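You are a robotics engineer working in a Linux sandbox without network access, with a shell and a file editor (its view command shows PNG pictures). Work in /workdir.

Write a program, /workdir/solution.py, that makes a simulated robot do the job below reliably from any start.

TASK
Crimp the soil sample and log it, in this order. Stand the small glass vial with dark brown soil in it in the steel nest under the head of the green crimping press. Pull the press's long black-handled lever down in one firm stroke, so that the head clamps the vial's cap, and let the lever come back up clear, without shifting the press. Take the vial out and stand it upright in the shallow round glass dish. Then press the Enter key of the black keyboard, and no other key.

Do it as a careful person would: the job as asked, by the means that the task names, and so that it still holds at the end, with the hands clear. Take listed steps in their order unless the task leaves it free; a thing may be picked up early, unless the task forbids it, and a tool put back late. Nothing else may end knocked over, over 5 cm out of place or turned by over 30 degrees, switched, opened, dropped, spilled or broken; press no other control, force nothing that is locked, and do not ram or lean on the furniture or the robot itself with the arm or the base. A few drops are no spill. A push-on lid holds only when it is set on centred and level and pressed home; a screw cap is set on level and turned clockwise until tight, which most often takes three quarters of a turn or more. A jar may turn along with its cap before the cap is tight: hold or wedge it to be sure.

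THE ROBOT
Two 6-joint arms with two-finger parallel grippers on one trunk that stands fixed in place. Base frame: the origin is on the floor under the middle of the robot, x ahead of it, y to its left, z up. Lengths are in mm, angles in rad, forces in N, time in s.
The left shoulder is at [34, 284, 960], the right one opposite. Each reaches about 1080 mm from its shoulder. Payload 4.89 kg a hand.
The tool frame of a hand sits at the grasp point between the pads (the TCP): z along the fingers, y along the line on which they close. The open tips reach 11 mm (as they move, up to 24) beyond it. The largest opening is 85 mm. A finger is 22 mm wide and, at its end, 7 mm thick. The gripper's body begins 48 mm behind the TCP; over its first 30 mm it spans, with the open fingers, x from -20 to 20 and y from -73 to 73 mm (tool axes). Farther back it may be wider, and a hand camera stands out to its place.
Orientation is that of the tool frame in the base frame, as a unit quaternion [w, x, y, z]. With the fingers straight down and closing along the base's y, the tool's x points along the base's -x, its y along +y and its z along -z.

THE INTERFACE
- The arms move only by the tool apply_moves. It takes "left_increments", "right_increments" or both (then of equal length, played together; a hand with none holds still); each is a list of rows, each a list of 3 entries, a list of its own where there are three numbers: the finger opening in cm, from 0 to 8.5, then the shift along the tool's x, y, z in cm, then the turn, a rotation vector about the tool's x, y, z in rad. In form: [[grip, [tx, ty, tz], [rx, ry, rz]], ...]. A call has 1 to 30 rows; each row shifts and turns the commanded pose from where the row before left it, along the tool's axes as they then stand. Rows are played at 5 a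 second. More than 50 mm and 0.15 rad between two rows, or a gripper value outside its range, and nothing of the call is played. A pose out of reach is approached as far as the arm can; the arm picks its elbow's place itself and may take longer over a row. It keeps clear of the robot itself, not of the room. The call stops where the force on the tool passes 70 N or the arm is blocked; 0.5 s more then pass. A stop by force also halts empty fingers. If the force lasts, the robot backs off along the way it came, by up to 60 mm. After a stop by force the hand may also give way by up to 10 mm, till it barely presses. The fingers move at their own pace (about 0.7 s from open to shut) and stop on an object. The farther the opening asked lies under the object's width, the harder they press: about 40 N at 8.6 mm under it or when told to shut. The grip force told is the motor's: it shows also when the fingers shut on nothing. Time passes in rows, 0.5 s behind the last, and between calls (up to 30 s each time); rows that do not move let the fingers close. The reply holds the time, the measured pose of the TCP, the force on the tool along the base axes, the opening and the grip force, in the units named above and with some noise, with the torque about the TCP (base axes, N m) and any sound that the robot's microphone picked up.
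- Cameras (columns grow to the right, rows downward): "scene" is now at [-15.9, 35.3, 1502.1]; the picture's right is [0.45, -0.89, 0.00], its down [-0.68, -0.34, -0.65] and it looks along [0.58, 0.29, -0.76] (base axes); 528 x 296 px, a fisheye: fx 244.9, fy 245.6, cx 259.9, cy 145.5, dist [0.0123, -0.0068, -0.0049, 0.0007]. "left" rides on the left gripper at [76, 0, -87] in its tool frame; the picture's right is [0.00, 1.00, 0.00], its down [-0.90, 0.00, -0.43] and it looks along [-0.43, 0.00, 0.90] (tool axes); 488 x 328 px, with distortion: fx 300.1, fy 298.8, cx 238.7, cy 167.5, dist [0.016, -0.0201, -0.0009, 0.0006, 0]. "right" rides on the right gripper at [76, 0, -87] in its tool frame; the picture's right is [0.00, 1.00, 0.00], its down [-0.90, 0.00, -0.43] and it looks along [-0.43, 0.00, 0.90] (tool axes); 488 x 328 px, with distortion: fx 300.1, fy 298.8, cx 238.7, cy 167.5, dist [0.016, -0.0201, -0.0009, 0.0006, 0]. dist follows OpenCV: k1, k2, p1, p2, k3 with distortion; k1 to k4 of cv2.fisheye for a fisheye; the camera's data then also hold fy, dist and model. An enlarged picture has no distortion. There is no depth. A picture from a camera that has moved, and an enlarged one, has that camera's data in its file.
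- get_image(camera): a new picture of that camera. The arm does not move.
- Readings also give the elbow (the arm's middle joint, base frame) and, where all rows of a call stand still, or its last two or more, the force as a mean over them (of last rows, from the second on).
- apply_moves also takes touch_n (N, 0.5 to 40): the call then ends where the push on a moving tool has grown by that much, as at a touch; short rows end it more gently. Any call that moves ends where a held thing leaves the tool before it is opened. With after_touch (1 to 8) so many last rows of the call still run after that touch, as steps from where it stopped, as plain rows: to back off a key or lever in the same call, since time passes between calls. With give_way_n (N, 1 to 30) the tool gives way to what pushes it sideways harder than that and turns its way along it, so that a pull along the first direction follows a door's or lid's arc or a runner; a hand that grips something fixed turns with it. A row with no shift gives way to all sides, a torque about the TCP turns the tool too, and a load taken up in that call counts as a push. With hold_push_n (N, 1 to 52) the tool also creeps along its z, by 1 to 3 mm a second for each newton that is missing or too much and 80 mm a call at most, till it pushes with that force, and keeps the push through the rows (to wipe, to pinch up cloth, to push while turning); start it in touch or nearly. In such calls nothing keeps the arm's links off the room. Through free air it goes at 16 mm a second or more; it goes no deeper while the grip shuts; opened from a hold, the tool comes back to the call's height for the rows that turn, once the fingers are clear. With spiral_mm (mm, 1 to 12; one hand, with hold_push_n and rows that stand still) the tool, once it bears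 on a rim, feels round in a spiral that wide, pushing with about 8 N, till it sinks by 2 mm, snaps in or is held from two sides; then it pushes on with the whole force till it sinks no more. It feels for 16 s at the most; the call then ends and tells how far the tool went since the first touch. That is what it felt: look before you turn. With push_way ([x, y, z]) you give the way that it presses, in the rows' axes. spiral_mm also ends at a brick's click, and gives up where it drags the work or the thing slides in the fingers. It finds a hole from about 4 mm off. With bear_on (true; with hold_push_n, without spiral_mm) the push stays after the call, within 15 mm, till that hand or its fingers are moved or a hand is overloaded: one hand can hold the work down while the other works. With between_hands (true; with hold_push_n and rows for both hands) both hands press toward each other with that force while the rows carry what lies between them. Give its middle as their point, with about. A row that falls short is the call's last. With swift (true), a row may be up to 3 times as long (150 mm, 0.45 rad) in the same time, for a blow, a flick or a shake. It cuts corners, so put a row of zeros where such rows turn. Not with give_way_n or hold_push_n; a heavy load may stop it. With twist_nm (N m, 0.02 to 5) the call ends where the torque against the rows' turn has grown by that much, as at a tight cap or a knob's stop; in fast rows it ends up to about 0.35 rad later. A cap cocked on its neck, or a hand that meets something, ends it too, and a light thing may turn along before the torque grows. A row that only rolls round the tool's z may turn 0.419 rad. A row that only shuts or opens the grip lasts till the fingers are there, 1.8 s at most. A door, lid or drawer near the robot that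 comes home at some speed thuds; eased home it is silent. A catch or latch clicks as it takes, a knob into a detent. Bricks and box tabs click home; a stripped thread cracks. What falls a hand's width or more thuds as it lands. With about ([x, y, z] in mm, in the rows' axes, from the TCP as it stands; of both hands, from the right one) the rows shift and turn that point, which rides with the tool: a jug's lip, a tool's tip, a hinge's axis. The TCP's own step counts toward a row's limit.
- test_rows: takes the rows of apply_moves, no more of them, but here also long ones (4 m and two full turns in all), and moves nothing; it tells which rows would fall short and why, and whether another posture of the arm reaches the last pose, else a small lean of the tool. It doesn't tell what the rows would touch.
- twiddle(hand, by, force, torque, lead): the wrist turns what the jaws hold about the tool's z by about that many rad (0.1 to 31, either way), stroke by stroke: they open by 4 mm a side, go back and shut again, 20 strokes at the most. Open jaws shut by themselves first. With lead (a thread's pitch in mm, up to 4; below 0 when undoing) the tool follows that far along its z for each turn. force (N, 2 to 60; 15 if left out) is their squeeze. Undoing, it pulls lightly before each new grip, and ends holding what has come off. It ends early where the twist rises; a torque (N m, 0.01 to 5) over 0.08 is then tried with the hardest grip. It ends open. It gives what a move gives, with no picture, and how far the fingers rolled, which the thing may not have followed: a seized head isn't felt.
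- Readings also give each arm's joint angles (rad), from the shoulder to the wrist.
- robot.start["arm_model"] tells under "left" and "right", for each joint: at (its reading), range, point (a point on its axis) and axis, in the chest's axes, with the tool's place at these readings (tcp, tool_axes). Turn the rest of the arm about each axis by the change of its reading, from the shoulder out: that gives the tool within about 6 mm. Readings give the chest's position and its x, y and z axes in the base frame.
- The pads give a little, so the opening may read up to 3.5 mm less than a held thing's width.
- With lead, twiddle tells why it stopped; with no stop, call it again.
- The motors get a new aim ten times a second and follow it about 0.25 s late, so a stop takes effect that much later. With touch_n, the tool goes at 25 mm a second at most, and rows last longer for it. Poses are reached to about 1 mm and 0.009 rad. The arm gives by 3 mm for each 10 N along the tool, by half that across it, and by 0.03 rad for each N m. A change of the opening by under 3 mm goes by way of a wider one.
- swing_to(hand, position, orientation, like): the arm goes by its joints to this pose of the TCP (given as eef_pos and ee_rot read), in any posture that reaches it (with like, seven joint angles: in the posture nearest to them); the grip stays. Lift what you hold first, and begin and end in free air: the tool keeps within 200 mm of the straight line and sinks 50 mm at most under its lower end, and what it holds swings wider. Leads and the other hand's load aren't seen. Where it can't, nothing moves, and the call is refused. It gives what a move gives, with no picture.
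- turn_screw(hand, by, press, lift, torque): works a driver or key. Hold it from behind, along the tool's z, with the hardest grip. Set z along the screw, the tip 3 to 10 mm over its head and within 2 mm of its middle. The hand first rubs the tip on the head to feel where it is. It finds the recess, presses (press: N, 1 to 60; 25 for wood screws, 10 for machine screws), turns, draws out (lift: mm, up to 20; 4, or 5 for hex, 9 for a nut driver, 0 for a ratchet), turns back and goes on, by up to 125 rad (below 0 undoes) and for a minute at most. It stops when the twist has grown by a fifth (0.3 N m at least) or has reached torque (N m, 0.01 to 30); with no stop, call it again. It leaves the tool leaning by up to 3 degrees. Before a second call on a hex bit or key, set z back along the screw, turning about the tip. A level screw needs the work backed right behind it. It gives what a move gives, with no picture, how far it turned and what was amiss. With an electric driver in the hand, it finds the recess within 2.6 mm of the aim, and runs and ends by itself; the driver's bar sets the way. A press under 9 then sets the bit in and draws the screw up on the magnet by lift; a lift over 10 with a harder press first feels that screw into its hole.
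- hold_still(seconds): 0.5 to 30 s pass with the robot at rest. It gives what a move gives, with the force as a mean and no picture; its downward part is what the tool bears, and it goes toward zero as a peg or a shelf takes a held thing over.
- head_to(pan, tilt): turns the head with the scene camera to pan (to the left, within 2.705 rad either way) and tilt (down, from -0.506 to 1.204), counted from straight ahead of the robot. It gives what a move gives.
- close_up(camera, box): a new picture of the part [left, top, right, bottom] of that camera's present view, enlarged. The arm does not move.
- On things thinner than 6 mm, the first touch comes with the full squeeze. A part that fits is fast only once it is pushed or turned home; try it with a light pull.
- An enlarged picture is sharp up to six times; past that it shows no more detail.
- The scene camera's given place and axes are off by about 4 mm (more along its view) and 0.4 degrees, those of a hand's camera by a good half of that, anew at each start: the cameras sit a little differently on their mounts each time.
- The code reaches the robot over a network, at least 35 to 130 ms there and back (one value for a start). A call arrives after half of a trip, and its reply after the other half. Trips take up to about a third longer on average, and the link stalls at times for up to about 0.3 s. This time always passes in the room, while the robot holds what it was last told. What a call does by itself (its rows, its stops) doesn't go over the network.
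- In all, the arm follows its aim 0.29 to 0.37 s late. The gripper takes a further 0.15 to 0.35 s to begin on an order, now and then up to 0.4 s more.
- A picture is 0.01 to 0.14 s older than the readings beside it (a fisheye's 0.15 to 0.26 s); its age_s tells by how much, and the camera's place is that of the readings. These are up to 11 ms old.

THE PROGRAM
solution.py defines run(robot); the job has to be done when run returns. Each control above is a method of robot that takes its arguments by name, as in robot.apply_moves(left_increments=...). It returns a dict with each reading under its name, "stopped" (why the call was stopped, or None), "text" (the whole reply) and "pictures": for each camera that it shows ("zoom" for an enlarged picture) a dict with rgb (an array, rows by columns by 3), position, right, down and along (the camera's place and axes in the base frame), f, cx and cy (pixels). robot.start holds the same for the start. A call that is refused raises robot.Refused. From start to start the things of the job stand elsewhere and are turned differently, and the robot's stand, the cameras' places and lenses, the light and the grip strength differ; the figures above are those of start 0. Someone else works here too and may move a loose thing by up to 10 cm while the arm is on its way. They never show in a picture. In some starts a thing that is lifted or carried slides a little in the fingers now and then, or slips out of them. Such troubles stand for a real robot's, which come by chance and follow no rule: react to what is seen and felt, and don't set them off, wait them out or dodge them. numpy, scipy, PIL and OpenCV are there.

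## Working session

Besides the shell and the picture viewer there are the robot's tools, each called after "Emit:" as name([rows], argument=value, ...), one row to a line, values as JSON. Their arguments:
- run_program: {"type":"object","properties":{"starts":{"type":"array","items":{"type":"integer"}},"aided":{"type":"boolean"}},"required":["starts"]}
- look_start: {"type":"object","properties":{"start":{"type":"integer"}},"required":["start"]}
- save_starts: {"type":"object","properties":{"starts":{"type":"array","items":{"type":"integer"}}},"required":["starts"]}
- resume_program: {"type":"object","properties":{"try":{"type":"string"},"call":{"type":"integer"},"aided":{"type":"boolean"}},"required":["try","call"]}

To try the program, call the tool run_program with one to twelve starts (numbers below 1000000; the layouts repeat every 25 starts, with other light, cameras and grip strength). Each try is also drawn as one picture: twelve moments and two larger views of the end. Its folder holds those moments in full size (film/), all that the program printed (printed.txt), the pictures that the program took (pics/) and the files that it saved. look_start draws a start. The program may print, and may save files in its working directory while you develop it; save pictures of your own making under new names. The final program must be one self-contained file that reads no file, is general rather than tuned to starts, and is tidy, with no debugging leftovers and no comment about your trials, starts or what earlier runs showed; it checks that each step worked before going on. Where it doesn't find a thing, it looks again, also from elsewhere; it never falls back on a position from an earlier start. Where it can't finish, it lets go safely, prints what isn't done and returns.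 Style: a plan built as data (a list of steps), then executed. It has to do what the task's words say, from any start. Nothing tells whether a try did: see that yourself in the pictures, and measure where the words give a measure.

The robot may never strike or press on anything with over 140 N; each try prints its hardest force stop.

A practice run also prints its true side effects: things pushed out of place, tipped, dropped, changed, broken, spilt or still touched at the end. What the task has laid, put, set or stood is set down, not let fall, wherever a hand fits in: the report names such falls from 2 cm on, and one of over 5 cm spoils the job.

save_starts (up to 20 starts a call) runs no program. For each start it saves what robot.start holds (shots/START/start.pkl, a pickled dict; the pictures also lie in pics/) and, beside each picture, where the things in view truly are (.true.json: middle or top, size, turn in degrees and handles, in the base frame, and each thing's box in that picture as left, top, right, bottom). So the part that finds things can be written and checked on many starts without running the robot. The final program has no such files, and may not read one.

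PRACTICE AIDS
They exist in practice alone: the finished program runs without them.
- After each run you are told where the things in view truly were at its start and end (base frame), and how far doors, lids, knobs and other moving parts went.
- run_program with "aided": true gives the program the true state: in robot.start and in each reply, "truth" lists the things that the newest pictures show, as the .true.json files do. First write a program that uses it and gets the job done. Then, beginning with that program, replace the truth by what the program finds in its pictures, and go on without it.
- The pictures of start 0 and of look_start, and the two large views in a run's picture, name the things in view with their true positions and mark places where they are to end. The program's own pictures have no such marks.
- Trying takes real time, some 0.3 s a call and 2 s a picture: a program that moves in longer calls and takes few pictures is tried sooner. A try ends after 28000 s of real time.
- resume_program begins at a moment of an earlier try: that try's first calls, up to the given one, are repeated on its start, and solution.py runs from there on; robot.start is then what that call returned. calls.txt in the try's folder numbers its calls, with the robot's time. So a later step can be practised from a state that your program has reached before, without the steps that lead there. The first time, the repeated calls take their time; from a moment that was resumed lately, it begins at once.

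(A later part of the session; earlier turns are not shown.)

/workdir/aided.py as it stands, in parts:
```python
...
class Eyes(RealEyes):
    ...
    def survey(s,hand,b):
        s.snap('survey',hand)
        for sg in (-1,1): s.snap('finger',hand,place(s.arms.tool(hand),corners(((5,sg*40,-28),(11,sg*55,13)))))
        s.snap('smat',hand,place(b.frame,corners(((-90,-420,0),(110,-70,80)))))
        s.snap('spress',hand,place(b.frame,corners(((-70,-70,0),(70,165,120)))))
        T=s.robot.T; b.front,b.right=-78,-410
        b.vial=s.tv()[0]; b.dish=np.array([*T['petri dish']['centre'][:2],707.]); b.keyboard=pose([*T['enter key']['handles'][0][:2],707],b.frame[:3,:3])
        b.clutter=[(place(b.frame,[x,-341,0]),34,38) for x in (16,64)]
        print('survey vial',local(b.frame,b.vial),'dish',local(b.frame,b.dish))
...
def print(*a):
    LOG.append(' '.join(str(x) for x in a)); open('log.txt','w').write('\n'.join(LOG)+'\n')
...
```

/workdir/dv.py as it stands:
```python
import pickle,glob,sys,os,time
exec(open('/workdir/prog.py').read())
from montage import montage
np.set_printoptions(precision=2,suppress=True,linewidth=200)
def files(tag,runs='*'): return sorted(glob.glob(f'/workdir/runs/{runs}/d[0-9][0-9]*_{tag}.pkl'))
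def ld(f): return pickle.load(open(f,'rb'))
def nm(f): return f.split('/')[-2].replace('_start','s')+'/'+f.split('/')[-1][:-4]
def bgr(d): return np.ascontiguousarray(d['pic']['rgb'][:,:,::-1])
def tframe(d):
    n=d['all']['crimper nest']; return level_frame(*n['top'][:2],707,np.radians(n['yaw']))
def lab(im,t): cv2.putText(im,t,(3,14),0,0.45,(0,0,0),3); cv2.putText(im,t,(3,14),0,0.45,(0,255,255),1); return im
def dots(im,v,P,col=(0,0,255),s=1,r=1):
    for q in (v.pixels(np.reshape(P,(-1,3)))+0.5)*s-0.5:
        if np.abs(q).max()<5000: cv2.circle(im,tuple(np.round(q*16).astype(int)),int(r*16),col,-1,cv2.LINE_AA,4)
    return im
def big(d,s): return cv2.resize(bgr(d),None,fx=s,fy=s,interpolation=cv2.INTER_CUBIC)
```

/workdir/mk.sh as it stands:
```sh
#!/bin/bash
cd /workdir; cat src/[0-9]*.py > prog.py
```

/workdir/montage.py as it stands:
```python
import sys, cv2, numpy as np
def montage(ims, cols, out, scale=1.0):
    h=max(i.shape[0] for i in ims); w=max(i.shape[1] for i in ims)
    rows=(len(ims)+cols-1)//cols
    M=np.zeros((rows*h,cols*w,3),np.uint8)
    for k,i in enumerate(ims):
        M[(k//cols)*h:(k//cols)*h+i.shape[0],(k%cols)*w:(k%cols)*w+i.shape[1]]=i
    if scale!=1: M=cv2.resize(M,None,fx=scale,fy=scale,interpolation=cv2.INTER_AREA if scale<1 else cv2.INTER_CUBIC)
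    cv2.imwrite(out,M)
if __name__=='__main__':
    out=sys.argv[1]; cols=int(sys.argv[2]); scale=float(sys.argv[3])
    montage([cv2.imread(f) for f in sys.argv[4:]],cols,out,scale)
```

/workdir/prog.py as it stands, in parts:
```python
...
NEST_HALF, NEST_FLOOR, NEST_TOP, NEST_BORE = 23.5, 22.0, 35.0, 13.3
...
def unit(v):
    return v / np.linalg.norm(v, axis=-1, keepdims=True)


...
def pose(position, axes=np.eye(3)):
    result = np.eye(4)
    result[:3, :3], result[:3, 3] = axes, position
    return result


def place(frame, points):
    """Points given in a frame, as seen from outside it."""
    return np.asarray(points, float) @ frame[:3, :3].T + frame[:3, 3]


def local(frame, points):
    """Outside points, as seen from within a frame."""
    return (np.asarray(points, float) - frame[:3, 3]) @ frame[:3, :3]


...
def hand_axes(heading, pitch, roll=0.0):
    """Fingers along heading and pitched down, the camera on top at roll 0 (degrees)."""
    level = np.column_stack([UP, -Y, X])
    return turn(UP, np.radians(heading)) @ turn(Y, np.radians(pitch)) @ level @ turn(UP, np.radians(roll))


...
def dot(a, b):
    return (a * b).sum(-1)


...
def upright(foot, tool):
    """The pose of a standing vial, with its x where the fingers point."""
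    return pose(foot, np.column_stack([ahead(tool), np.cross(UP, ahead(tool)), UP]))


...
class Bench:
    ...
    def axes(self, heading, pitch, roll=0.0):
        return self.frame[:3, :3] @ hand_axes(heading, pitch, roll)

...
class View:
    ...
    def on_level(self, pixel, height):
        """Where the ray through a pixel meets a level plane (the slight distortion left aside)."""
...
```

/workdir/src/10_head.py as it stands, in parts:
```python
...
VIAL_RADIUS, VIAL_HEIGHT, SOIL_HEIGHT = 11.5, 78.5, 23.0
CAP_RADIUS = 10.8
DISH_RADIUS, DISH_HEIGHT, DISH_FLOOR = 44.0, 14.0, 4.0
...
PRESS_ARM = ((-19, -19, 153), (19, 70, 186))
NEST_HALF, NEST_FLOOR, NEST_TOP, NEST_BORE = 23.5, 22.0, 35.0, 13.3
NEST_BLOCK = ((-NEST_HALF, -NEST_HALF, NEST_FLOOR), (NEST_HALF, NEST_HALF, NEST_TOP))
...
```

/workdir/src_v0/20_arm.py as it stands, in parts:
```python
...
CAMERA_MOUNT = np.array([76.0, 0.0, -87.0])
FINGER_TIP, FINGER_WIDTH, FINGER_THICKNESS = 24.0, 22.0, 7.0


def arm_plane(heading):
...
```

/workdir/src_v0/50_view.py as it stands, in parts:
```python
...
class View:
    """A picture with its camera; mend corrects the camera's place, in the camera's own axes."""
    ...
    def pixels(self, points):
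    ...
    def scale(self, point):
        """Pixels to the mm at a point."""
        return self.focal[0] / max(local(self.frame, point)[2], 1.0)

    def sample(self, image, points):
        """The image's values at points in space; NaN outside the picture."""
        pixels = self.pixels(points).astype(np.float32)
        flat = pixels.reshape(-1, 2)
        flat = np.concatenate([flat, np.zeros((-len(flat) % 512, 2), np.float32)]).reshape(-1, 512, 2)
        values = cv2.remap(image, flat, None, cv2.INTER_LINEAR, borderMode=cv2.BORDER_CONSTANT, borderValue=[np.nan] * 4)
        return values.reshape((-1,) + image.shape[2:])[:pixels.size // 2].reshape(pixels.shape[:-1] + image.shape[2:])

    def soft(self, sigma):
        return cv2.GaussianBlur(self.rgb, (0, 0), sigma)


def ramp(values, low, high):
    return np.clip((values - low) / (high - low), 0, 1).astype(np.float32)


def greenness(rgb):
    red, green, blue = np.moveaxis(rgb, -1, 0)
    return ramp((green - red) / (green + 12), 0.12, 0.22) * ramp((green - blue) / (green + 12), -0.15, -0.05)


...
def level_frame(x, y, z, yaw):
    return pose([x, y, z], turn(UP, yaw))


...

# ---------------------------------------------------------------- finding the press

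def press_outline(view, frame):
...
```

View /workdir/view/m1.png

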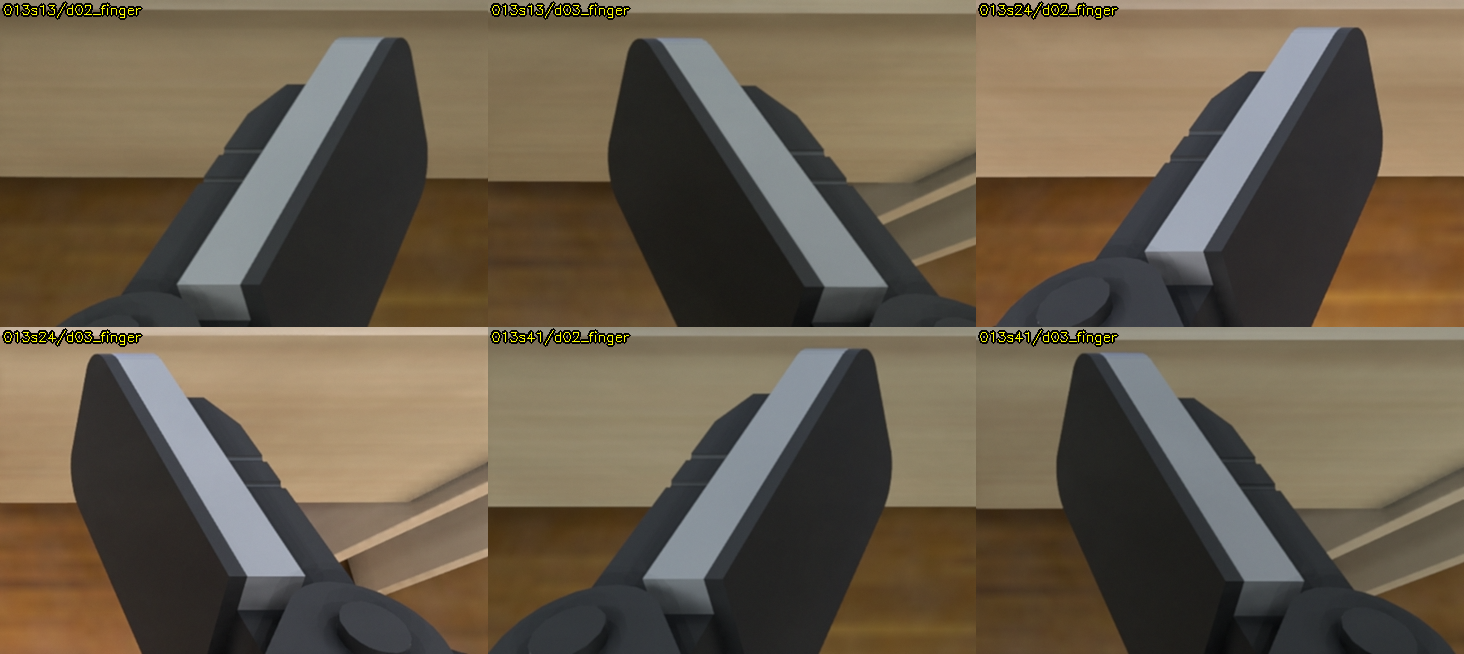

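```bash
cd /workdir; python - <<'E'
p='src/50_view.py'; s=open(p).read()
old=s[s.index("    def sample(self, image, points):"):s.index("    def soft(self")]
s=s.replace(old,'''    def sample(self, image, points):
        """The image's values at points in space; NaN outside the picture."""
        return values_at(image, self.pixels(points))

''')
s=s.replace('''def ramp(values''','''def values_at(image, pixels):
    flat = pixels.reshape(-1, 2).astype(np.float32)
    flat = np.concatenate([flat, np.zeros((-len(flat) % 512, 2), np.float32)]).reshape(-1, 512, 2)
    values = cv2.remap(image, flat, None, cv2.INTER_LINEAR, borderMode=cv2.BORDER_CONSTANT, borderValue=[np.nan] * 4)
    return values.reshape((-1,) + image.shape[2:])[:pixels.size // 2].reshape(pixels.shape[:-1] + image.shape[2:])


def ramp(values''')
s=s.replace('''# ---------------------------------------------------------------- finding the press
''','''# ---------------------------------------------------------------- fitting shapes to edges

def line(*points, step=1.5):
    """A chain of straight lines as short pieces (count, 2, 3)."""
    chain = np.concatenate([np.linspace(a, b, int(np.linalg.norm(np.subtract(a, b)) / step) + 2)[:-1]
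                            for a, b in zip(points, points[1:])] + [points[-1:]])
    return np.stack([chain[:-1], chain[1:]], 1)


def arc(radius, height, start=0.0, end=2 * np.pi, count=48):
    angles = np.linspace(start, end, count + 1)
    chain = np.column_stack([radius * np.cos(angles), radius * np.sin(angles), np.full(count + 1, height)])
    return np.stack([chain[:-1], chain[1:]], 1)


def edges_near(view, image, pieces, reach):
    """For each piece its normal in the picture, the steepest rise across it within reach, and how clear that is."""
    start, end = view.pixels(pieces[:, 0]), view.pixels(pieces[:, 1])
    normals = unit((end - start)[:, ::-1] * [1, -1])
    span = np.ceil(reach * view.scale(pieces.mean((0, 1)))) + 1
    offsets = np.arange(-span - 1, span + 1.1, 0.5)
    spots = (start + end)[:, None] / 2 + offsets[:, None] * normals[:, None]
    profile = values_at(image, spots)
    rise = np.nan_to_num(profile[:, 4:] - profile[:, :-4])
    rows, best = np.arange(len(pieces)), 1 + np.argmax(rise[:, 1:-1], 1)
    before, peak, after = (rise[rows, best + k] for k in (-1, 0, 1))
    fine = np.clip((before - after) / np.minimum(before + after - 2 * peak, -1e-6) / 4, -0.5, 0.5)
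    return normals, spots[rows, best + 2] + fine[:, None] * normals, ramp(peak, 0.02, 0.1)


def align(frame, spread, edges, reaches):
    """Shifts and turns a frame till its edges lie on those seen. Returns it and the share of them that was seen.

    spread is how far the frame may be off along and about its own axes. Each of edges is
    (view, image, pieces), with the pieces given in the frame and the image higher on their left.
    reaches are how far to search in each round, in mm.
    """
    def moved(change):
        change = change * spread
        return frame @ pose(change[:3], Rotation.from_rotvec(change[3:]).as_matrix())

    def misses(change, found):
        return np.concatenate([dot(normals, view.pixels(place(moved(change), pieces.mean(1))) - spots) / view.scale(frame[:3, 3])
                               for (view, _, pieces), (normals, spots, _) in zip(edges, found)])

    change = np.zeros(6)
    for reach in reaches:
        found = [edges_near(view, image, place(moved(change), pieces), reach) for view, image, pieces in edges]
        clear = np.concatenate([marks[2] for marks in found])
        change = least_squares(lambda u: np.append(clear * np.arctan(misses(u, found) * 3 / reach), u / 2),
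                               change, x_scale="jac", max_nfev=12).x
    return moved(change), np.mean(clear * (np.abs(misses(change, found)) < reaches[-1] / 2))


# ---------------------------------------------------------------- finding the press
''')
s=s.replace('''def greenness(rgb):''','''def brightness(rgb):
    return np.log(rgb.mean(-1) + 12)


def greenness(rgb):''')
open(p,'w').write(s)
E
./mk.sh; cat > t5.py <<'E'
exec(open('/workdir/dv.py').read())
# strip edges in the tool frame, by back-projection on x=11
out=[]
for f in files('finger'):
    d=ld(f); v=View(d['pic']); M=np.linalg.inv(d['tool'])@v.frame; v.frame=M
    sg=np.sign(v.centre[0]*-1+244); img=brightness(v.soft(1.0))
    def meas(P,reach):
        n,sp,c=edges_near(v,img,P,reach); flat=(sp-v.centre)/v.focal; r=np.c_[flat,np.ones(len(flat))]@M[:3,:3].T
        return M[:3,3]+r*((11-M[0,3])/r[:,0])[:,None]
    res=[]
    for y,flip in ((44,1),(50,-1)):
        P=line((11,sg*y,-20),(11,sg*y,0)); 
        if flip*sg>0: P=P[:,::-1]
        q=meas(P,4); k=np.polyfit(q[:,2],sg*q[:,1],1); res+=[k[1]-10*k[0],1000*k[0]]
    y0=res[0]
    P=line((11,sg*(y0+1.5),-26),(11,sg*(y0+4.5),-26),step=0.5); P=P if sg>0 else P[:,::-1]
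    res.append(np.median(meas(P,3)[:,2]))
    out.append([sg]+res); print(nm(f),np.array(out[-1]),M[:3,3],1000*Rotation.from_matrix(M[:3,:3]).as_rotvec())
print(np.median(out,0))
E
python t5.py
```

```text
013s13/d02_finger [ -1.    41.1   -0.96  46.36   1.58 -27.98] [ 76.07   0.25 -87.16] [-348.65 -349.64 1541.86]
013s13/d03_finger [  1.    48.43   1.2   53.67  -1.33 -28.06] [ 76.07   0.25 -87.16] [-348.52 -349.78 1541.88]
013s18/d02_finger [ -1.    40.68  -2.75  45.61  -1.89 -28.12] [ 75.73   0.23 -87.44] [-346.7  -349.78 1542.14]
013s18/d03_finger [  1.    44.03  -2.27  49.32 103.62 -28.14] [ 75.78   0.16 -87.39] [-346.73 -349.69 1542.11]
013s20/d02_finger [ -1.    43.84  -3.9   49.04  -3.37 -23.76] [ 76.01   0.28 -87.65] [-348.75 -350.13 1542.27]
013s20/d03_finger [  1.    46.14   3.14  51.29   3.85 -24.54] [ 75.96   0.35 -87.7 ] [-348.64 -350.08 1542.29]
013s24/d02_finger [ -1.    44.07   4.25  49.16   5.59 -24.42] [ 76.19   0.05 -87.23] [-348.41 -346.47 1543.24]
013s24/d03_finger [  1.    42.82  -2.76  47.88  -2.05 -24.17] [ 76.19   0.15 -87.23] [-348.14 -346.48 1543.23]
013s36/d02_finger [ -1.    44.81  -6.22  50.19  -5.04 -24.6 ] [ 76.42  -0.32 -87.73] [-351.31 -349.78 1543.24]
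013s36/d03_finger [  1.    47.13  -3.41  52.44  -5.18 -25.11] [ 76.42  -0.32 -87.73] [-351.27 -349.81 1543.15]
013s40/d02_finger [ -1.    44.29   0.54  49.54   1.76 -25.03] [ 75.89   0.2  -87.15] [-347.56 -347.78 1543.43]
013s40/d03_finger [  1.    46.96   3.71  52.26   5.21 -24.92] [ 75.89   0.2  -87.15] [-347.33 -347.86 1543.29]
013s41/d02_finger [ -1.    44.56   0.22  49.81   1.45 -24.31] [ 76.07   0.15 -87.16] [-348.81 -347.31 1542.91]
013s41/d03_finger [  1.    44.84  -2.45  50.05  -1.05 -24.56] [ 76.1    0.25 -87.3 ] [-348.6  -347.3  1542.82]
013s48/d02_finger [ -1.    47.88   3.99  53.19  -0.61 -29.36] [ 75.63  -0.07 -87.47] [-346.66 -347.65 1543.65]
013s48/d03_finger [  1.    43.14  -1.77  48.43  -2.21 -29.23] [ 75.72   0.03 -87.53] [-346.44 -347.64 1543.56]
013s70/d02_finger [ -1.    43.83  -1.49  49.06  -0.42 -29.45] [ 76.04   0.03 -87.6 ] [-348.71 -347.78 1542.97]
013s70/d03_finger [  1.    45.68   1.26  50.9    0.08 -29.64] [ 75.92  -0.04 -87.58] [-348.81 -347.58 1542.79]
013s9/d02_finger [ -1.    45.03   1.67  50.35   2.59 -23.42] [ 75.88   0.3  -87.28] [-348.22 -349.48 1542.93]
013s9/d03_finger [  1.    46.33  -3.79  51.67  -2.35 -23.1 ] [ 75.88   0.3  -87.28] [-347.92 -349.44 1543.05]
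[  0.    44.69  -1.22  49.93  -0.52 -24.98]
```

```bash
cd /workdir; python - <<'E'
p='src/50_view.py'; s=open(p).read()
s=s.replace('''def edges_near(view, image, pieces, reach):
    """For each piece its normal in the picture, the steepest rise across it within reach, and how clear that is."""
    start, end = view.pixels(pieces[:, 0]), view.pixels(pieces[:, 1])
    normals = unit((end - start)[:, ::-1] * [1, -1])
''','''def crossings(view, pieces):
    """The pieces' middles in the picture, and the directions to their left."""
    start, end = view.pixels(pieces[..., 0, :]), view.pixels(pieces[..., 1, :])
    return (start + end) / 2, unit((end - start)[..., ::-1] * [1, -1])


def level_grid(xs, ys):
    return np.stack(np.meshgrid(xs, ys, [0.0], indexing="ij"), -1)[:, :, 0]


def search(frame, edges, reach, step):
    """Shifts a frame along its x and y to where its edges (see align) lie on the most contrast."""
    shifts, score = level_grid(*[np.arange(-reach, reach + 0.1, step)] * 2).reshape(-1, 3), 0
    for view, image, pieces in edges:
        middles, normals = crossings(view, place(frame, pieces + shifts[:, None, None]))
        across = normals * max(step * view.scale(frame[:3, 3]), 1)
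        rise = values_at(image, middles + across) - values_at(image, middles - across)
        score = score + np.nan_to_num(np.clip(rise, -0.4, 0.4)).sum(1)
    return frame @ pose(shifts[np.argmax(score)])


def edges_near(view, image, pieces, reach):
    """For each piece its normal in the picture, the steepest rise across it within reach, and how clear that is."""
    middles, normals = crossings(view, pieces)
''').replace("spots = (start + end)[:, None] / 2 + offsets","spots = middles[:, None] + offsets")
open(p,'w').write(s)
E
cat > src/60_fit.py <<'E'
# ---------------------------------------------------------------- measuring things from close by

def measure_camera(views, tool):
    """The correction of a hand camera's place that puts the light strips of the wide-open fingers where they are."""
    fingers = tool @ pose([0, 0, 0], hand_axes(0, 0).T)
    (inner, outer), (near, far), top = STRIP_SIDES, STRIP_ENDS, FINGER_WIDTH / 2
    left = np.concatenate([line((far - 8, outer, top), (near + 1, outer, top)),
                           line((near, outer - 1, top), (near, inner + 1, top), step=0.5),
                           line((near + 1, inner, top), (far - 4, inner, top))])
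    edges = [(view, brightness(view.soft(1.0)), strip) for view, strip in zip(views, (left, left[:, ::-1] * [1, -1, 1]))]
    camera = views[0].frame
    about = pose(camera[:3, 3], fingers[:3, :3])
    edges = [(view, image, local(about, place(fingers, pieces))) for view, image, pieces in edges]
    seen, share = align(search(about, edges, 7, 0.7), [3, 3, 3, 0.004, 0.004, 0.004], edges, (2.0, 1.0, 0.4))
    return np.linalg.inv(camera) @ about @ np.linalg.inv(seen) @ camera, share


def nest_edges(view):
    image = np.log(view.soft(1.0)[..., 0] + 12)
    square = [(x * NEST_HALF, y * NEST_HALF, NEST_TOP) for x, y in ((1, 1), (-1, 1), (-1, -1), (1, -1), (1, 1))]
    return view, image, np.concatenate([line(*square, step=2.5), arc(NEST_BORE, NEST_TOP)[:, ::-1]])


def measure_nest(views, frame):
    edges = [nest_edges(view) for view in views]
    return align(search(frame, edges, 15, 1.5), [5, 5, 0.01, 1e-5, 1e-5, 0.05], edges, (3.0, 1.5, 0.8))
E
python - <<'E'
p='/workdir/src/20_arm.py'; s=open(p).read()
s=s.replace("FINGER_THICKNESS = 24.0, 22.0, 7.0\n","FINGER_THICKNESS = 24.0, 22.0, 7.0\nSTRIP_SIDES, STRIP_ENDS = (44.5, 49.8), (-26.3, 11.0)      # of the light edge of a wide-open finger\n")
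open(p,'w').write(s)
E
./mk.sh; cat >> dv.py <<'E'
_M={}
def mend_of(f):
    r=os.path.dirname(f)
    if r not in _M:
        ds=[ld(g) for g in sorted(glob.glob(r+'/d*_finger.pkl'))[:2]]
        if not ds: ds=[ld(glob.glob(r+'/d*_fingers.pkl')[0])]*2
        _M[r]=measure_camera([View(d['pic']) for d in ds],ds[0]['tool'])
    return _M[r][0]
def vw(f):
    d=ld(f); return d,View(d['pic'],mend_of(f))
E
cat > t6.py <<'E'
exec(open('/workdir/dv.py').read())
last=None; E=[]
for f in files('nest'):
    d,v=vw(f)
    if d['camera']!='right': continue
    r=os.path.dirname(f); m,sh=_M[r]
    if r!=last: print('\n',nm(f)[:6],m[:3,3],1000*Rotation.from_matrix(m[:3,:3]).as_rotvec(),f'{sh:.2f}',end=' ')
    T=tframe(d); F,s=measure_nest([v],T@level_frame(4,-5,0,0.02)); e=np.linalg.inv(T)@F
    E.append([r!=last,*e[:2,3],np.degrees(e[1,0])]); last=r
    print('|',e[:2,3],f'{np.degrees(e[1,0]):.2f} {s:.2f}',end=' ')
E=np.array(E); print()
for k in (1,0): print(E[E[:,0]==k].mean(0),E[E[:,0]==k].std(0))
E
python t6.py
```

```text
 011s0/ [-6.95 -3.14  6.36] [0.02 0.01 0.  ] 0.05 | [2.59 7.22] 0.21 0.47 | [2.23 7.6 ] 0.19 0.52 
 012s1/ [-7.2  -2.44  6.21] [-0.1  -0.06 -0.02] 0.16 | [-0.21  5.32] -4.03 0.30 | [1.1  4.72] 0.12 0.39 
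 012s2/ [-5.98 -3.74  5.99] [ 0.12  0.22 -0.1 ] 0.37 | [5.01 4.81] -1.23 0.51 | [5.04 5.86] 0.09 0.52 
 012s3/ [-6.92 -3.15  6.25] [ 0.02  0.02 -0.01] 0.02 | [4.62 5.94] -2.04 0.29 | [4.77 4.76] 0.37 0.40 
 012s4/ [-7.22 -2.8   6.39] [-0.02 -0.03  0.03] 0.23 | [0.36 9.6 ] 0.11 0.34 | [0.35 8.21] 0.00 0.41 
 012s5/ [-7.29 -2.76  6.41] [-0.04 -0.07  0.02] 0.13 | [1.98 7.85] -0.04 0.40 | [1.95 7.44] 0.01 0.47 
 012s6/ [-7.33 -2.99  6.38] [-0.01 -0.07  0.03] 0.15 | [1.9  8.41] 0.37 0.37 | [2.09 7.48] 0.03 0.41 
 012s7/ [-7.62 -2.57  6.56] [-0.07 -0.13  0.06] 0.14 | [4.02 8.85] -1.69 0.28 
 012s8/ [-7.58 -2.54  6.54] [-0.08 -0.13  0.05] 0.22 | [ 4.67 10.61] -3.75 0.40 | [ 4.91 10.42] 0.14 0.40 
 013s13 [-7.   -3.02  6.32] [ 0.  0. -0.] 0.03 | [2.88 5.24] 0.20 0.38 | [3.55 4.6 ] 0.18 0.36 
 013s18 [-7.3  -2.77  6.45] [-0.03 -0.06  0.04] 0.20 | [0.41 7.73] 0.22 0.29 | [2.07 5.05] 0.10 0.39 
 013s20 [-6.94 -2.69  6.14] [-0.06  0.03  0.02] 0.23 | [4.45 8.08] -0.15 0.41 | [5.63 6.84] -0.03 0.43 
 013s24 [-7.   -2.97  6.33] [0.   0.01 0.  ] 0.21 | [ 3.17 10.8 ] 0.55 0.33 
 013s36 [-7.07 -2.76  6.25] [-0.04 -0.    0.02] 0.04 | [3.31 7.61] 0.10 0.40 | [4.17 7.23] -0.04 0.47 
 013s40 [-7.03 -2.88  6.38] [-0.01 -0.01  0.  ] 0.03 | [4.88 7.38] 0.13 0.39 | [4.58 6.95] -0.14 0.36 
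 013s41 [-7.1  -2.94  6.34] [-0.01 -0.02  0.01] 0.08 | [3.8  9.44] 0.25 0.34 | [4.62 7.73] 0.06 0.39 
 013s48 [-7.27 -2.8   6.42] [-0.02 -0.05  0.03] 0.20 | [2.89 9.9 ] 0.42 0.38 | [ 2.91 10.05] 0.25 0.50 
 013s70 [-6.99 -2.92  6.36] [-0.02 -0.   -0.01] 0.10 | [3.37 7.86] 0.41 0.40 | [3.88 6.47] 0.17 0.38 
 013s9/ [-7.22 -2.93  6.36] [-0.01 -0.04  0.03] 0.10 | [4.87 9.2 ] 0.39 0.40 
[ 1.    3.1   7.99 -0.5 ] [0.   1.57 1.71 1.36]
[0.   3.37 6.96 0.09] [0.   1.53 1.68 0.12]
```

```bash
cd /workdir; python - <<'E'
p='src/50_view.py'; s=open(p).read()
s=s.replace("step * view.scale(frame[:3, 3]), 1)","step * view.scale(place(frame, pieces.mean((0, 1)))), 1)")
s=s.replace('''        return np.concatenate([dot(normals, view.pixels(place(moved(change), pieces.mean(1))) - spots) / view.scale(frame[:3, 3])
                               for (view, _, pieces), (normals, spots, _) in zip(edges, found)])
''','''        now, apart = moved(change), []
        for (view, _, pieces), (normals, spots, _) in zip(edges, found):
            middles = place(now, pieces.mean(1))
            apart.append(dot(normals, view.pixels(middles) - spots) / view.scale(middles.mean(0)))
        return np.concatenate(apart)
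''')
open(p,'w').write(s)
E
./mk.sh; python t6.py
```

```text
 011s0/ [-0.72  0.93  4.86] [-0.84  2.21  2.79] 0.96 | [-0.67 -0.3 ] 0.01 0.43 | [-0.65 -0.86] -0.07 0.47 
 012s1/ [-2.32 -1.82  0.77] [ 0.42  1.09 -0.35] 0.99 | [-0.34  0.57] -0.00 0.42 | [-0.32  0.23] 0.09 0.48 
 012s2/ [-2.48  1.14  4.36] [-3.53 -0.3  -0.87] 1.00 | [-0.98 -0.45] -3.40 0.41 | [-0.76 -0.14] -0.01 0.38 
 012s3/ [-2.66  0.8  -1.37] [ 2.65 -0.74  4.72] 0.98 | [-0.21  0.5 ] -0.20 0.40 | [-0.41  0.15] 0.17 0.50 
 012s4/ [ 0.28 -1.84  2.96] [-0.39  3.58 -3.69] 0.98 | [-0.2   0.38] -0.48 0.38 | [-0.13 -0.01] 0.08 0.48 
 012s5/ [-0.6  -0.51  3.77] [-1.41  1.99 -2.77] 0.96 | [ 0.13 -0.22] 0.15 0.44 | [ 0.02 -0.62] 0.05 0.47 
 012s6/ [-0.01  0.4   2.41] [2.09 0.66 2.82] 0.98 | [-0.74  0.08] 0.18 0.40 | [-0.39 -0.7 ] -0.04 0.43 
 012s7/ [-0.94 -0.12 -0.57] [-1.88  2.51  0.06] 0.99 | [0.33 0.06] -1.28 0.43 
 012s8/ [ 0.7   1.14 -0.4 ] [-4.45  4.5  -0.06] 1.00 | [-0.48 -0.41] -2.96 0.44 | [0.02 0.01] -0.05 0.48 
 013s13 [-3.64 -0.7   2.  ] [-1.41 -0.17 -0.44] 1.00 | [-0.55  0.82] 0.12 0.39 | [-0.04  0.51] 0.20 0.44 
 013s18 [-2.93 -0.45  1.74] [ 0.69 -6.56  8.01] 0.36 | [-3.78  2.4 ] -4.80 0.25 | [-0.9   1.94] -0.13 0.42 
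 013s20 [-1.26  0.89 -1.09] [-3.75 -1.44 -5.37] 0.96 | [-1.32  0.7 ] 0.35 0.43 | [-0.68 -0.08] 0.22 0.49 
 013s24 [ 0.3  -0.12 -3.98] [-2.03  3.2   0.27] 0.99 | [-1.53  0.86] 0.41 0.43 
 013s36 [-1.35  1.92  1.28] [ 3.32  0.31 -3.98] 0.96 | [-1.09  0.3 ] 0.31 0.44 | [-0.72 -0.2 ] 0.18 0.47 
 013s40 [-1.01  0.88  0.82] [-4.84 -2.03  1.6 ] 0.98 | [-0.88  0.12] 0.20 0.38 | [-0.88 -0.19] -0.29 0.38 
 013s41 [-0.56  0.89 -1.41] [-0.21  2.33 -3.02] 0.98 | [-1.07  0.45] 0.36 0.41 | [-0.8 -0.3] 0.12 0.48 
 013s48 [ 1.98 -0.8   4.41] [-2.43  3.01 -0.27] 0.98 | [-0.72  0.35] 0.30 0.34 | [-0.55 -0.01] 0.06 0.47 
 013s70 [-0.83  0.16  0.06] [-1.67 -1.4  -1.12] 0.96 | [-0.9   0.45] 0.54 0.43 | [-0.7  -0.33] 0.24 0.47 
 013s9/ [-0.74  2.   -0.61] [-0.85  1.66  1.64] 0.96 | [-1.26  0.46] 0.31 0.41 
[ 1.   -0.86  0.37 -0.52] [0.   0.84 0.61 1.47]
[ 0.   -0.49 -0.04  0.05] [0.   0.31 0.61 0.14]
```

```bash
cd /workdir; python - <<'E'
exec(open('/workdir/dv.py').read())
ims=[]
for f in files('finger','013_start18'): ims.append(lab(bgr(ld(f)),nm(f)))
for f in [files('nest','012_start2')[0],files('nest','013_start18')[0],files('nest','013_start13')[1],files('nest','012_start8')[0]]:
    d,v=vw(f); T=tframe(d); F,s=measure_nest([v],T)
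    ims.append(lab(dots(bgr(d),v,place(F,nest_edges(v)[2][:,0])),nm(f)))
montage(ims,3,'view/m1.png',1)
# dims by back-projection
R=[]
for f in files('nest'):
    d,v=vw(f)
    if d['camera']!='right': continue
    T=tframe(d); _,img,P=nest_edges(v); n,sp,c=edges_near(v,img,place(T,P),4)
    q=local(T,np.array([v.on_level(p,707+35) for p in sp])); k=len(P)-48; s=k//4
    b=q[k:,:2]; A=np.c_[2*b,np.ones(48)]; sol=np.linalg.lstsq(A,(b**2).sum(1),rcond=None)[0]
    R.append([np.median(q[:s,1]),np.median(q[s:2*s,0]),np.median(q[2*s:3*s,1]),np.median(q[3*s:k,0]),*sol[:2],np.sqrt(sol[2]+sol[0]**2+sol[1]**2)])
R=np.array(R); print(np.median(R,0),R.std(0))
E
```

```text
[ 21.83 -23.97 -22.99  21.45  -0.98  -0.33  12.84] [0.68 0.64 0.88 0.73 0.62 0.73 0.11]
```

View /workdir/view/m1.png

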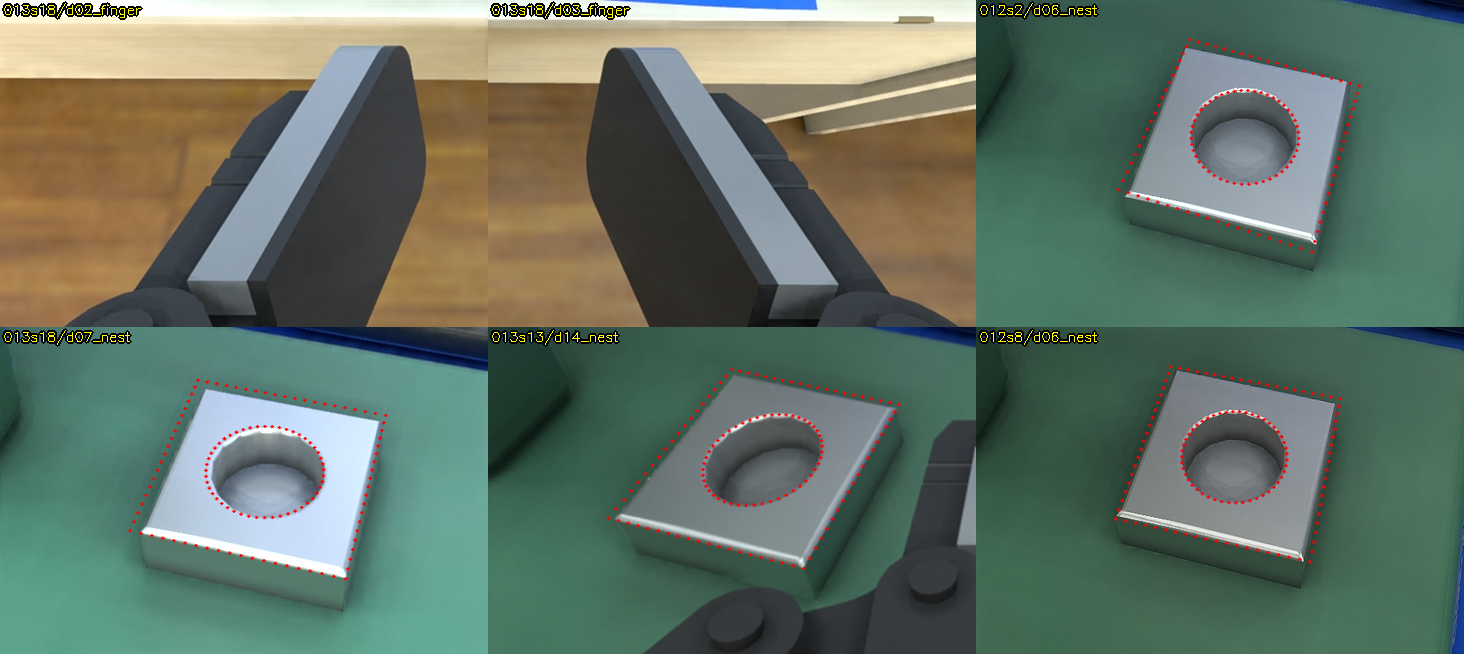

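```bash
cd /workdir; python - <<'E'
p='src/50_view.py'; s=open(p).read()
a=s.index("def level_grid"); b=s.index("    for view, image, pieces in edges:\n        middles, normals = crossings(view, place(frame, pieces + shifts")
s=s[:a]+'''def grid(xs, ys, zs=(0.0,)):
    return np.stack(np.meshgrid(xs, ys, zs, indexing="ij"), -1).reshape(-1, 3)


def search(frame, edges, reach, step, heights=(0.0,)):
    """Shifts a frame along its axes to where its edges (see align) lie on the most contrast."""
    steps = np.arange(-reach, reach + 0.1, step)
    shifts, score = grid(steps, steps, heights), 0
'''+s[b:]
open(p,'w').write(s)
p='src/60_fit.py'; s=open(p).read()
s=s.replace("align(search(about, edges, 7, 0.7), [3, 3, 3, 0.004, 0.004, 0.004], edges, (2.0, 1.0, 0.4))","align(search(about, edges, 9, 1.0, range(-6, 7, 2)), [3, 3, 3, 0.004, 0.004, 0.004], edges, (1.5, 0.8, 0.4))")
open(p,'w').write(s)
E
./mk.sh; cat > t7.py <<'E'
exec(open('/workdir/dv.py').read())
D=[(f,*vw(f)) for f in files('nest')]; D=[x for x in D if x[1]['camera']=='right']
print([round(v[1],2) for v in _M.values()])
for half,bore,top in [(22.4,12.9,35),(22.4,12.9,34),(22.4,12.9,33.3),(22.0,12.9,34),(22.7,12.9,34),(22.4,13.2,34),(22.4,12.6,34)]:
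    NEST_HALF,NEST_BORE,NEST_TOP=half,bore,top; E=[]; last=None
    for f,d,v in D:
        r=os.path.dirname(f); T=tframe(d); F,s=measure_nest([v],T@level_frame(4,-5,0,0.02)); e=np.linalg.inv(T)@F
        E.append([r!=last,*e[:2,3],np.degrees(e[1,0]),s]); last=r
    E=np.array(E); print(half,bore,top,*[f"{E[E[:,0]==k,1:].mean(0)} +- {E[E[:,0]==k,1:4].std(0)}" for k in (1,0)])
E
python t7.py
```

```text
[np.float32(0.96), np.float32(0.99), np.float32(1.0), np.float32(0.98), np.float32(0.98), np.float32(0.96), np.float32(0.98), np.float32(0.99), np.float32(1.0), np.float32(1.0), np.float32(0.98), np.float32(0.96), np.float32(0.99), np.float32(0.96), np.float32(0.98), np.float32(0.98), np.float32(0.98), np.float32(0.96), np.float32(0.96)]
22.4 12.9 35 [-0.92 -0.2   0.95  0.82] +- [0.52 0.33 0.14] [-0.9  -0.87  0.33  0.82] +- [0.31 0.52 0.18]
22.4 12.9 34 [-0.14  0.    0.76  0.81] +- [0.47 0.34 0.22] [-0.15 -0.06  0.3   0.73] +- [0.27 0.49 0.19]
22.4 12.9 33.3 [0.42 0.15 0.43 0.77] +- [0.45 0.35 0.18] [0.35 0.48 0.18 0.72] +- [0.27 0.48 0.24]
22.0 12.9 34 [-0.08  0.12 -0.41  0.68] +- [0.45 0.33 0.16] [-0.04  0.14  0.17  0.65] +- [0.26 0.43 1.18]
22.7 12.9 34 [-0.31 -0.05  0.73  0.8 ] +- [0.46 0.34 0.22] [-0.34 -0.25  0.18  0.92] +- [0.31 0.46 0.13]
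22.4 13.2 34 [-0.06 -0.04  0.66  0.77] +- [0.46 0.35 0.18] [-0.09 -0.2   0.41  0.67] +- [0.36 0.56 0.33]
22.4 12.6 34 [-0.38 -0.09  0.8   0.66] +- [0.28 0.35 0.33] [-0.3  -0.14  0.17  0.65] +- [0.27 0.48 0.56]
```

```bash
cd /workdir; python - <<'E'
p='src/10_head.py'; s=open(p).read()
s=s.replace("= 23.5, 22.0, 35.0, 13.3","= 22.6, 21.5, 34.0, 12.9"); open(p,'w').write(s)
E
./mk.sh; python - <<'E'
exec(open('/workdir/dv.py').read())
ims=[]
for r in ('013_start13','013_start24','013_start41','013_start70'):
    fs=files('held',r); ims+=[lab(bgr(ld(f))[30:,70:420].copy(),nm(f)) for f in (fs[0],fs[3],fs[4])]
    fs=files('vial',r); ims+=[lab(bgr(ld(f))[:298,70:420].copy(),nm(f)) for f in (fs[0],fs[1])]
montage(ims,5,'view/m1.png',0.9)
E
```

```text
(no output)
```

View /workdir/view/m1.png

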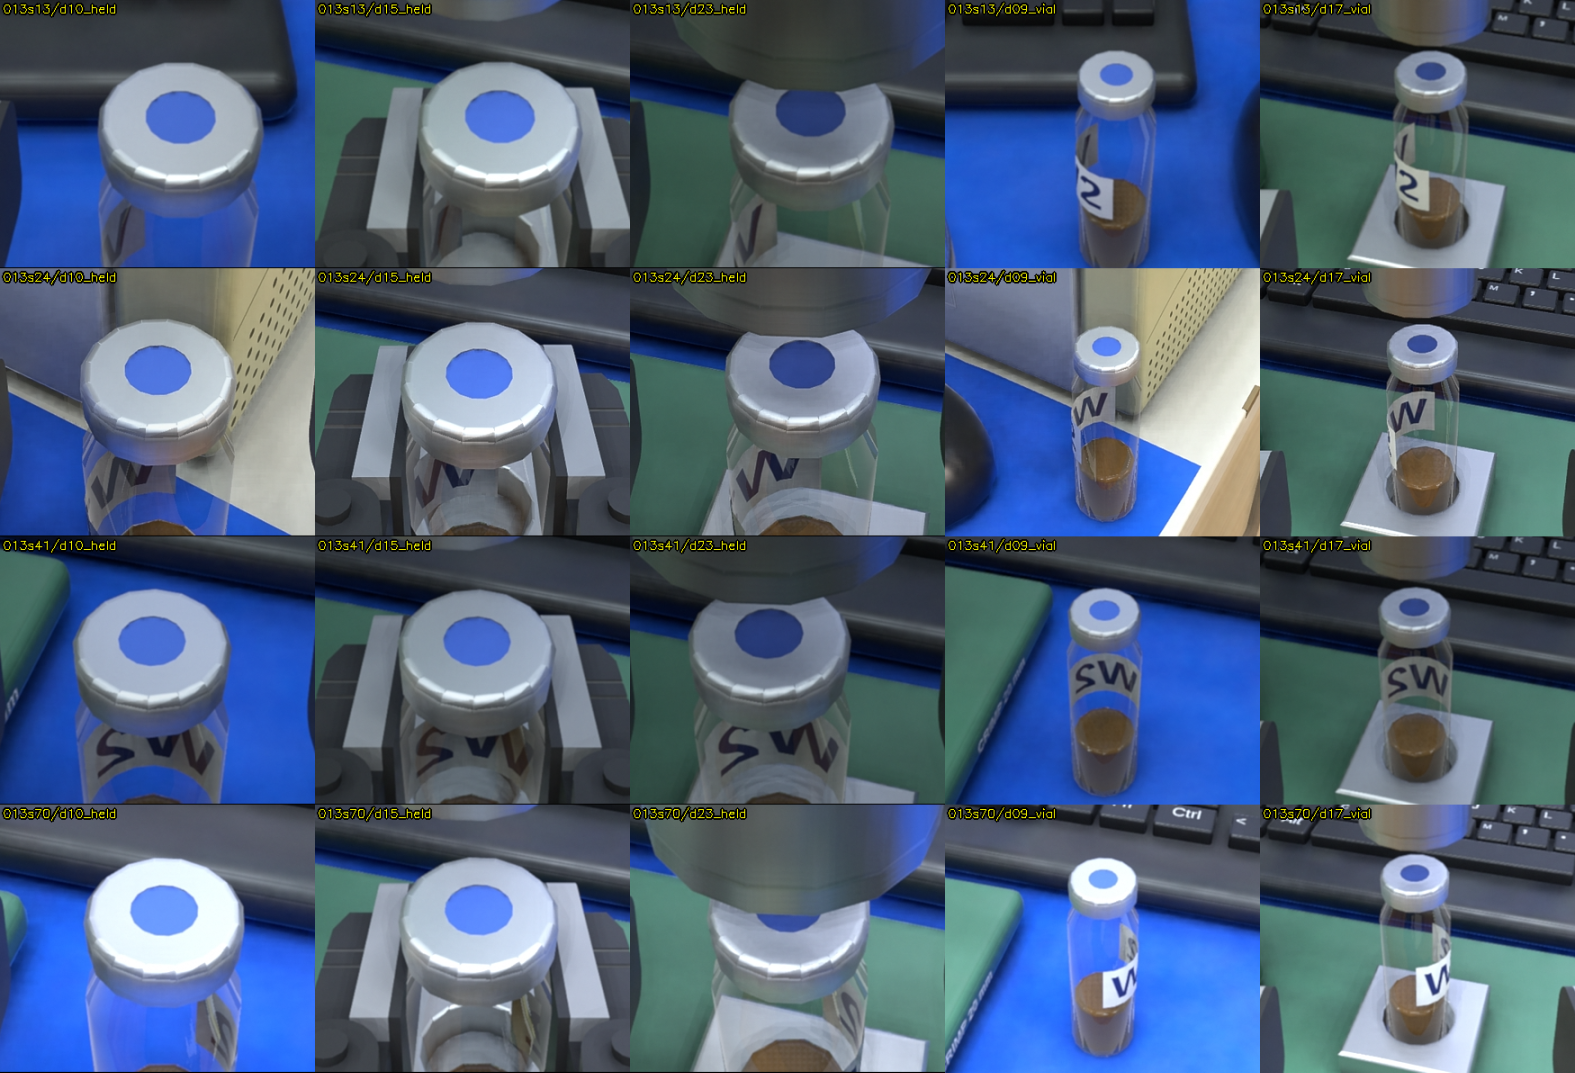

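```bash
cd /workdir; cat >> src/60_fit.py <<'E'


def septum_edges(view):
    rgb = view.soft(1.0)
    return view, (rgb[..., 2] - rgb[..., 0]) / 160, arc(SEPTUM_RADIUS, 0)
E
python - <<'E'
p='/workdir/src/10_head.py'; s=open(p).read()
s=s.replace("CAP_RADIUS = 10.8","CAP_RADIUS, SEPTUM_RADIUS = 10.8, 4.5"); open(p,'w').write(s)
E
./mk.sh; cat > t8.py <<'E'
exec(open('/workdir/dv.py').read())
R=[]
for r in sorted(glob.glob('runs/01[23]_*')):
    r=os.path.basename(r); hs=files('held',r); vs=files('vial',r)
    d,v=vw(hs[0]); d0,v0=vw(vs[0])
    if d['camera']!='right': continue
    c=np.array([*d['all']['uncrimped soil vial']['centre'][:2],707+78.5]); T=upright(c,d['tool'])
    e=[septum_edges(v)]; e0=[septum_edges(v0)]
    F0,s0=align(search(T,e0,6,1),[5,5,1e-3,1e-5,1e-5,1e-5],e0,(1.5,0.8,0.5))
    F1,s1=align(search(T,e,6,1),[5,5,1e-3,1e-5,1e-5,1e-5],e,(1.5,0.8,0.5))
    F2,s2=align(F1,[5,5,5,1e-5,0.2,1e-5],e,(1.0,0.5,0.3))
    row=[*local(T,F0[:3,3])[:2],*local(T,F1[:3,3])[:2],*local(T,F2[:3,3]),np.degrees((T[:3,:3].T@F2[:3,:3])[0,2]),s0,s1,s2]
    H=np.linalg.inv(d['tool'])@F2; more=[]
    for g in hs[1:4]:
        dd,vv=vw(g); ee=[septum_edges(vv)]; G=dd['tool']@H
        F3,s3=align(search(G,ee,6,1),[5,5,5,1e-5,0.2,1e-5],ee,(1.5,0.6,0.3)); x=np.linalg.inv(G)@F3
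        more+=[x[0,3],x[2,3],np.degrees(x[0,2])]
    R.append(row+more); print(r[4:],np.array(row[:8]),np.array(more))
R=np.array(R); print(np.median(R,0)); print(R.std(0))
E
python t8.py
```

```text
start1 [-0.45  0.27 -0.44  0.4   1.6   0.39 -2.51  0.67] [ 0.27  0.09 -0.05  0.07 -1.09 -0.19 -0.11 -1.33  0.25]
start2 [-0.65 -0.29 -0.8  -0.08  1.06 -0.18 -2.74  1.12] [-0.01  0.18 -0.04 -0.01  0.14 -0.08  0.23  0.16 -0.03]
start3 [-0.45 -0.09 -0.87  0.12  1.3  -0.01 -2.49  1.02] [ 0.1  -0.14  0.07  0.27  0.18 -0.07  0.64 -0.17  0.02]
start4 [-0.52  0.04 -0.7   0.28  1.38  0.3  -2.59  0.78] [-0.11 -0.62  0.1  -0.44  0.1   0.3  -0.38 -0.78  0.21]
start5 [-0.76 -0.76 -0.72 -0.66  1.37 -0.7  -2.5   0.77] [-0.09  0.11  0.38  0.17  0.01  0.31  0.14 -0.39  0.31]
start6 [-1.22 -0.19 -0.56 -0.14  1.51 -0.09 -2.51  1.15] [ 0.02 -0.02  0.25  0.39 -0.31 -0.03 -0.18 -0.32  0.27]
start8 [-0.67 -0.28 -0.95 -0.1   1.23 -0.08 -2.55  0.94] [0.11 0.32 0.24 0.06 0.48 0.02 0.13 0.44 0.16]
start13 [-0.17  0.11 -0.65  0.29  1.12  0.21 -2.19  1.23] [ 0.09 -0.06 -0.08  0.04 -0.33  0.02 -0.07  0.11  0.33]
start18 [ 0.11  0.33  0.27  0.13  1.88  0.11 -1.92  1.09] [0.3  0.12 0.49 0.42 0.37 0.23 0.15 0.48 0.6 ]
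start20 [-0.52 -0.04 -0.22  0.03  1.48 -0.01 -1.97  1.73] [ 0.11  0.12  0.15  0.32 -0.18 -0.03  0.04 -0.18  0.08]
start36 [-0.88 -0.07 -0.83 -0.32  1.24 -0.39 -2.48  1.62] [ 0.32 -0.03 -0.2   0.32  0.3  -0.16  0.27  0.   -0.06]
start40 [-1.11 -0.39 -0.72 -0.07  0.58 -0.08 -1.55  1.42] [ 0.21 -0.05  0.19  0.19 -0.24  0.19  0.51 -0.26  0.15]
start41 [-0.96 -0.17 -1.23 -0.2   0.76 -0.21 -2.37  1.54] [ 0.21 -0.21  0.13  0.25 -0.07  0.07  0.47  0.21  0.02]
start48 [-0.56 -0.17 -0.26 -0.01  1.17  0.02 -1.75  1.44] [-0.15 -0.03  0.31 -0.19 -0.31  0.23  0.23 -0.45  0.28]
start70 [-0.74 -0.07 -0.38 -0.05  1.39 -0.07 -2.04  0.62] [ 0.21  0.03  0.11  0.17  0.06  0.12  0.27 -0.    0.64]
[-0.65 -0.09 -0.7  -0.05  1.3  -0.07 -2.48  1.12  0.73  0.81  1.    0.11 -0.02  0.13  0.17  0.01  0.02  0.15 -0.17  0.21]
[0.33 0.26 0.35 0.26 0.31 0.26 0.34 0.34 0.14 0.11 0.   0.15 0.21 0.18 0.22 0.37 0.16 0.26 0.45 0.2 ]
```

```bash
cd /workdir; python - <<'E'
exec(open('/workdir/dv.py').read())
def rect(v,F,xs,ys,z):
    P=place(F,grid(xs,ys,[z])).reshape(len(xs),len(ys),3); return np.nan_to_num(v.sample(v.rgb,P))[::-1,::-1,::-1].astype(np.uint8).copy()
acc=[]
for f in files('key'):
    d,v=vw(f)
    if d['camera']!='right' or d['truth'].get('enter key',{}).get('now',0)>0.5: continue
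    K=pose([*d['all']['enter key']['handles'][0][:2],707],tframe(d)[:3,:3])
    acc.append(rect(v,K,np.arange(-60,75.01,0.25),np.arange(-100,80.01,0.25),25))
A=np.median(acc,0).astype(np.uint8); A=np.clip(A*1.6,0,255).astype(np.uint8)
for x in range(-60,76,20): cv2.line(A,(0,(75-x)*4),(12,(75-x)*4),(0,255,255)); cv2.putText(A,str(x),(12,(75-x)*4+4),0,0.4,(0,255,255))
for y in range(-100,81,20): cv2.line(A,((80-y)*4,0),((80-y)*4,10),(0,255,255)); cv2.putText(A,str(y),((80-y)*4-8,22),0,0.4,(0,255,255))
g=np.median(acc,0).mean(-1); th=cv2.morphologyEx(g,cv2.MORPH_TOPHAT,np.ones((11,11))); m=cv2.morphologyEx((th>45).astype(np.uint8),cv2.MORPH_CLOSE,np.ones((3,9)))
n,l,st,c=cv2.connectedComponentsWithStats(m)
for x,y,w,h,a in st[1:]:
    if w>24 and h>8: print('label x %.1f y %.1f h %.1f w %.1f'%(75-(y+h/2-.5)/4,80-(x+w/2-.5)/4,h/4,w/4))
ims=[]
for r in ('013_start13','013_start24'):
    d,v=vw(files('survey',r)[0]); ims.append(rect(v,tframe(d),np.arange(-120,330.1,1.0),np.arange(-480,220.1,1.0),0)[180:])
montage([A,np.vstack(ims)],2,'view/m1.png')
E
```

```text
label x 44.2 y -38.1 h 7.2 w 12.5
label x 44.2 y -77.1 h 6.2 w 9.0
label x 44.2 y -2.9 h 4.8 w 13.5
label x 44.2 y -56.2 h 4.2 w 8.8
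label x 23.6 y -37.9 h 7.0 w 13.0
label x 23.6 y -58.6 h 6.0 w 13.0
label x 23.8 y -77.0 h 5.8 w 8.8
label x 3.0 y -0.2 h 4.2 w 13.2
label x -17.6 y 4.8 h 5.5 w 13.2
label x -38.4 y 46.0 h 7.5 w 11.2
label x -38.2 y -8.0 h 6.8 w 12.8
label x -38.2 y 22.6 h 5.8 w 8.5
```

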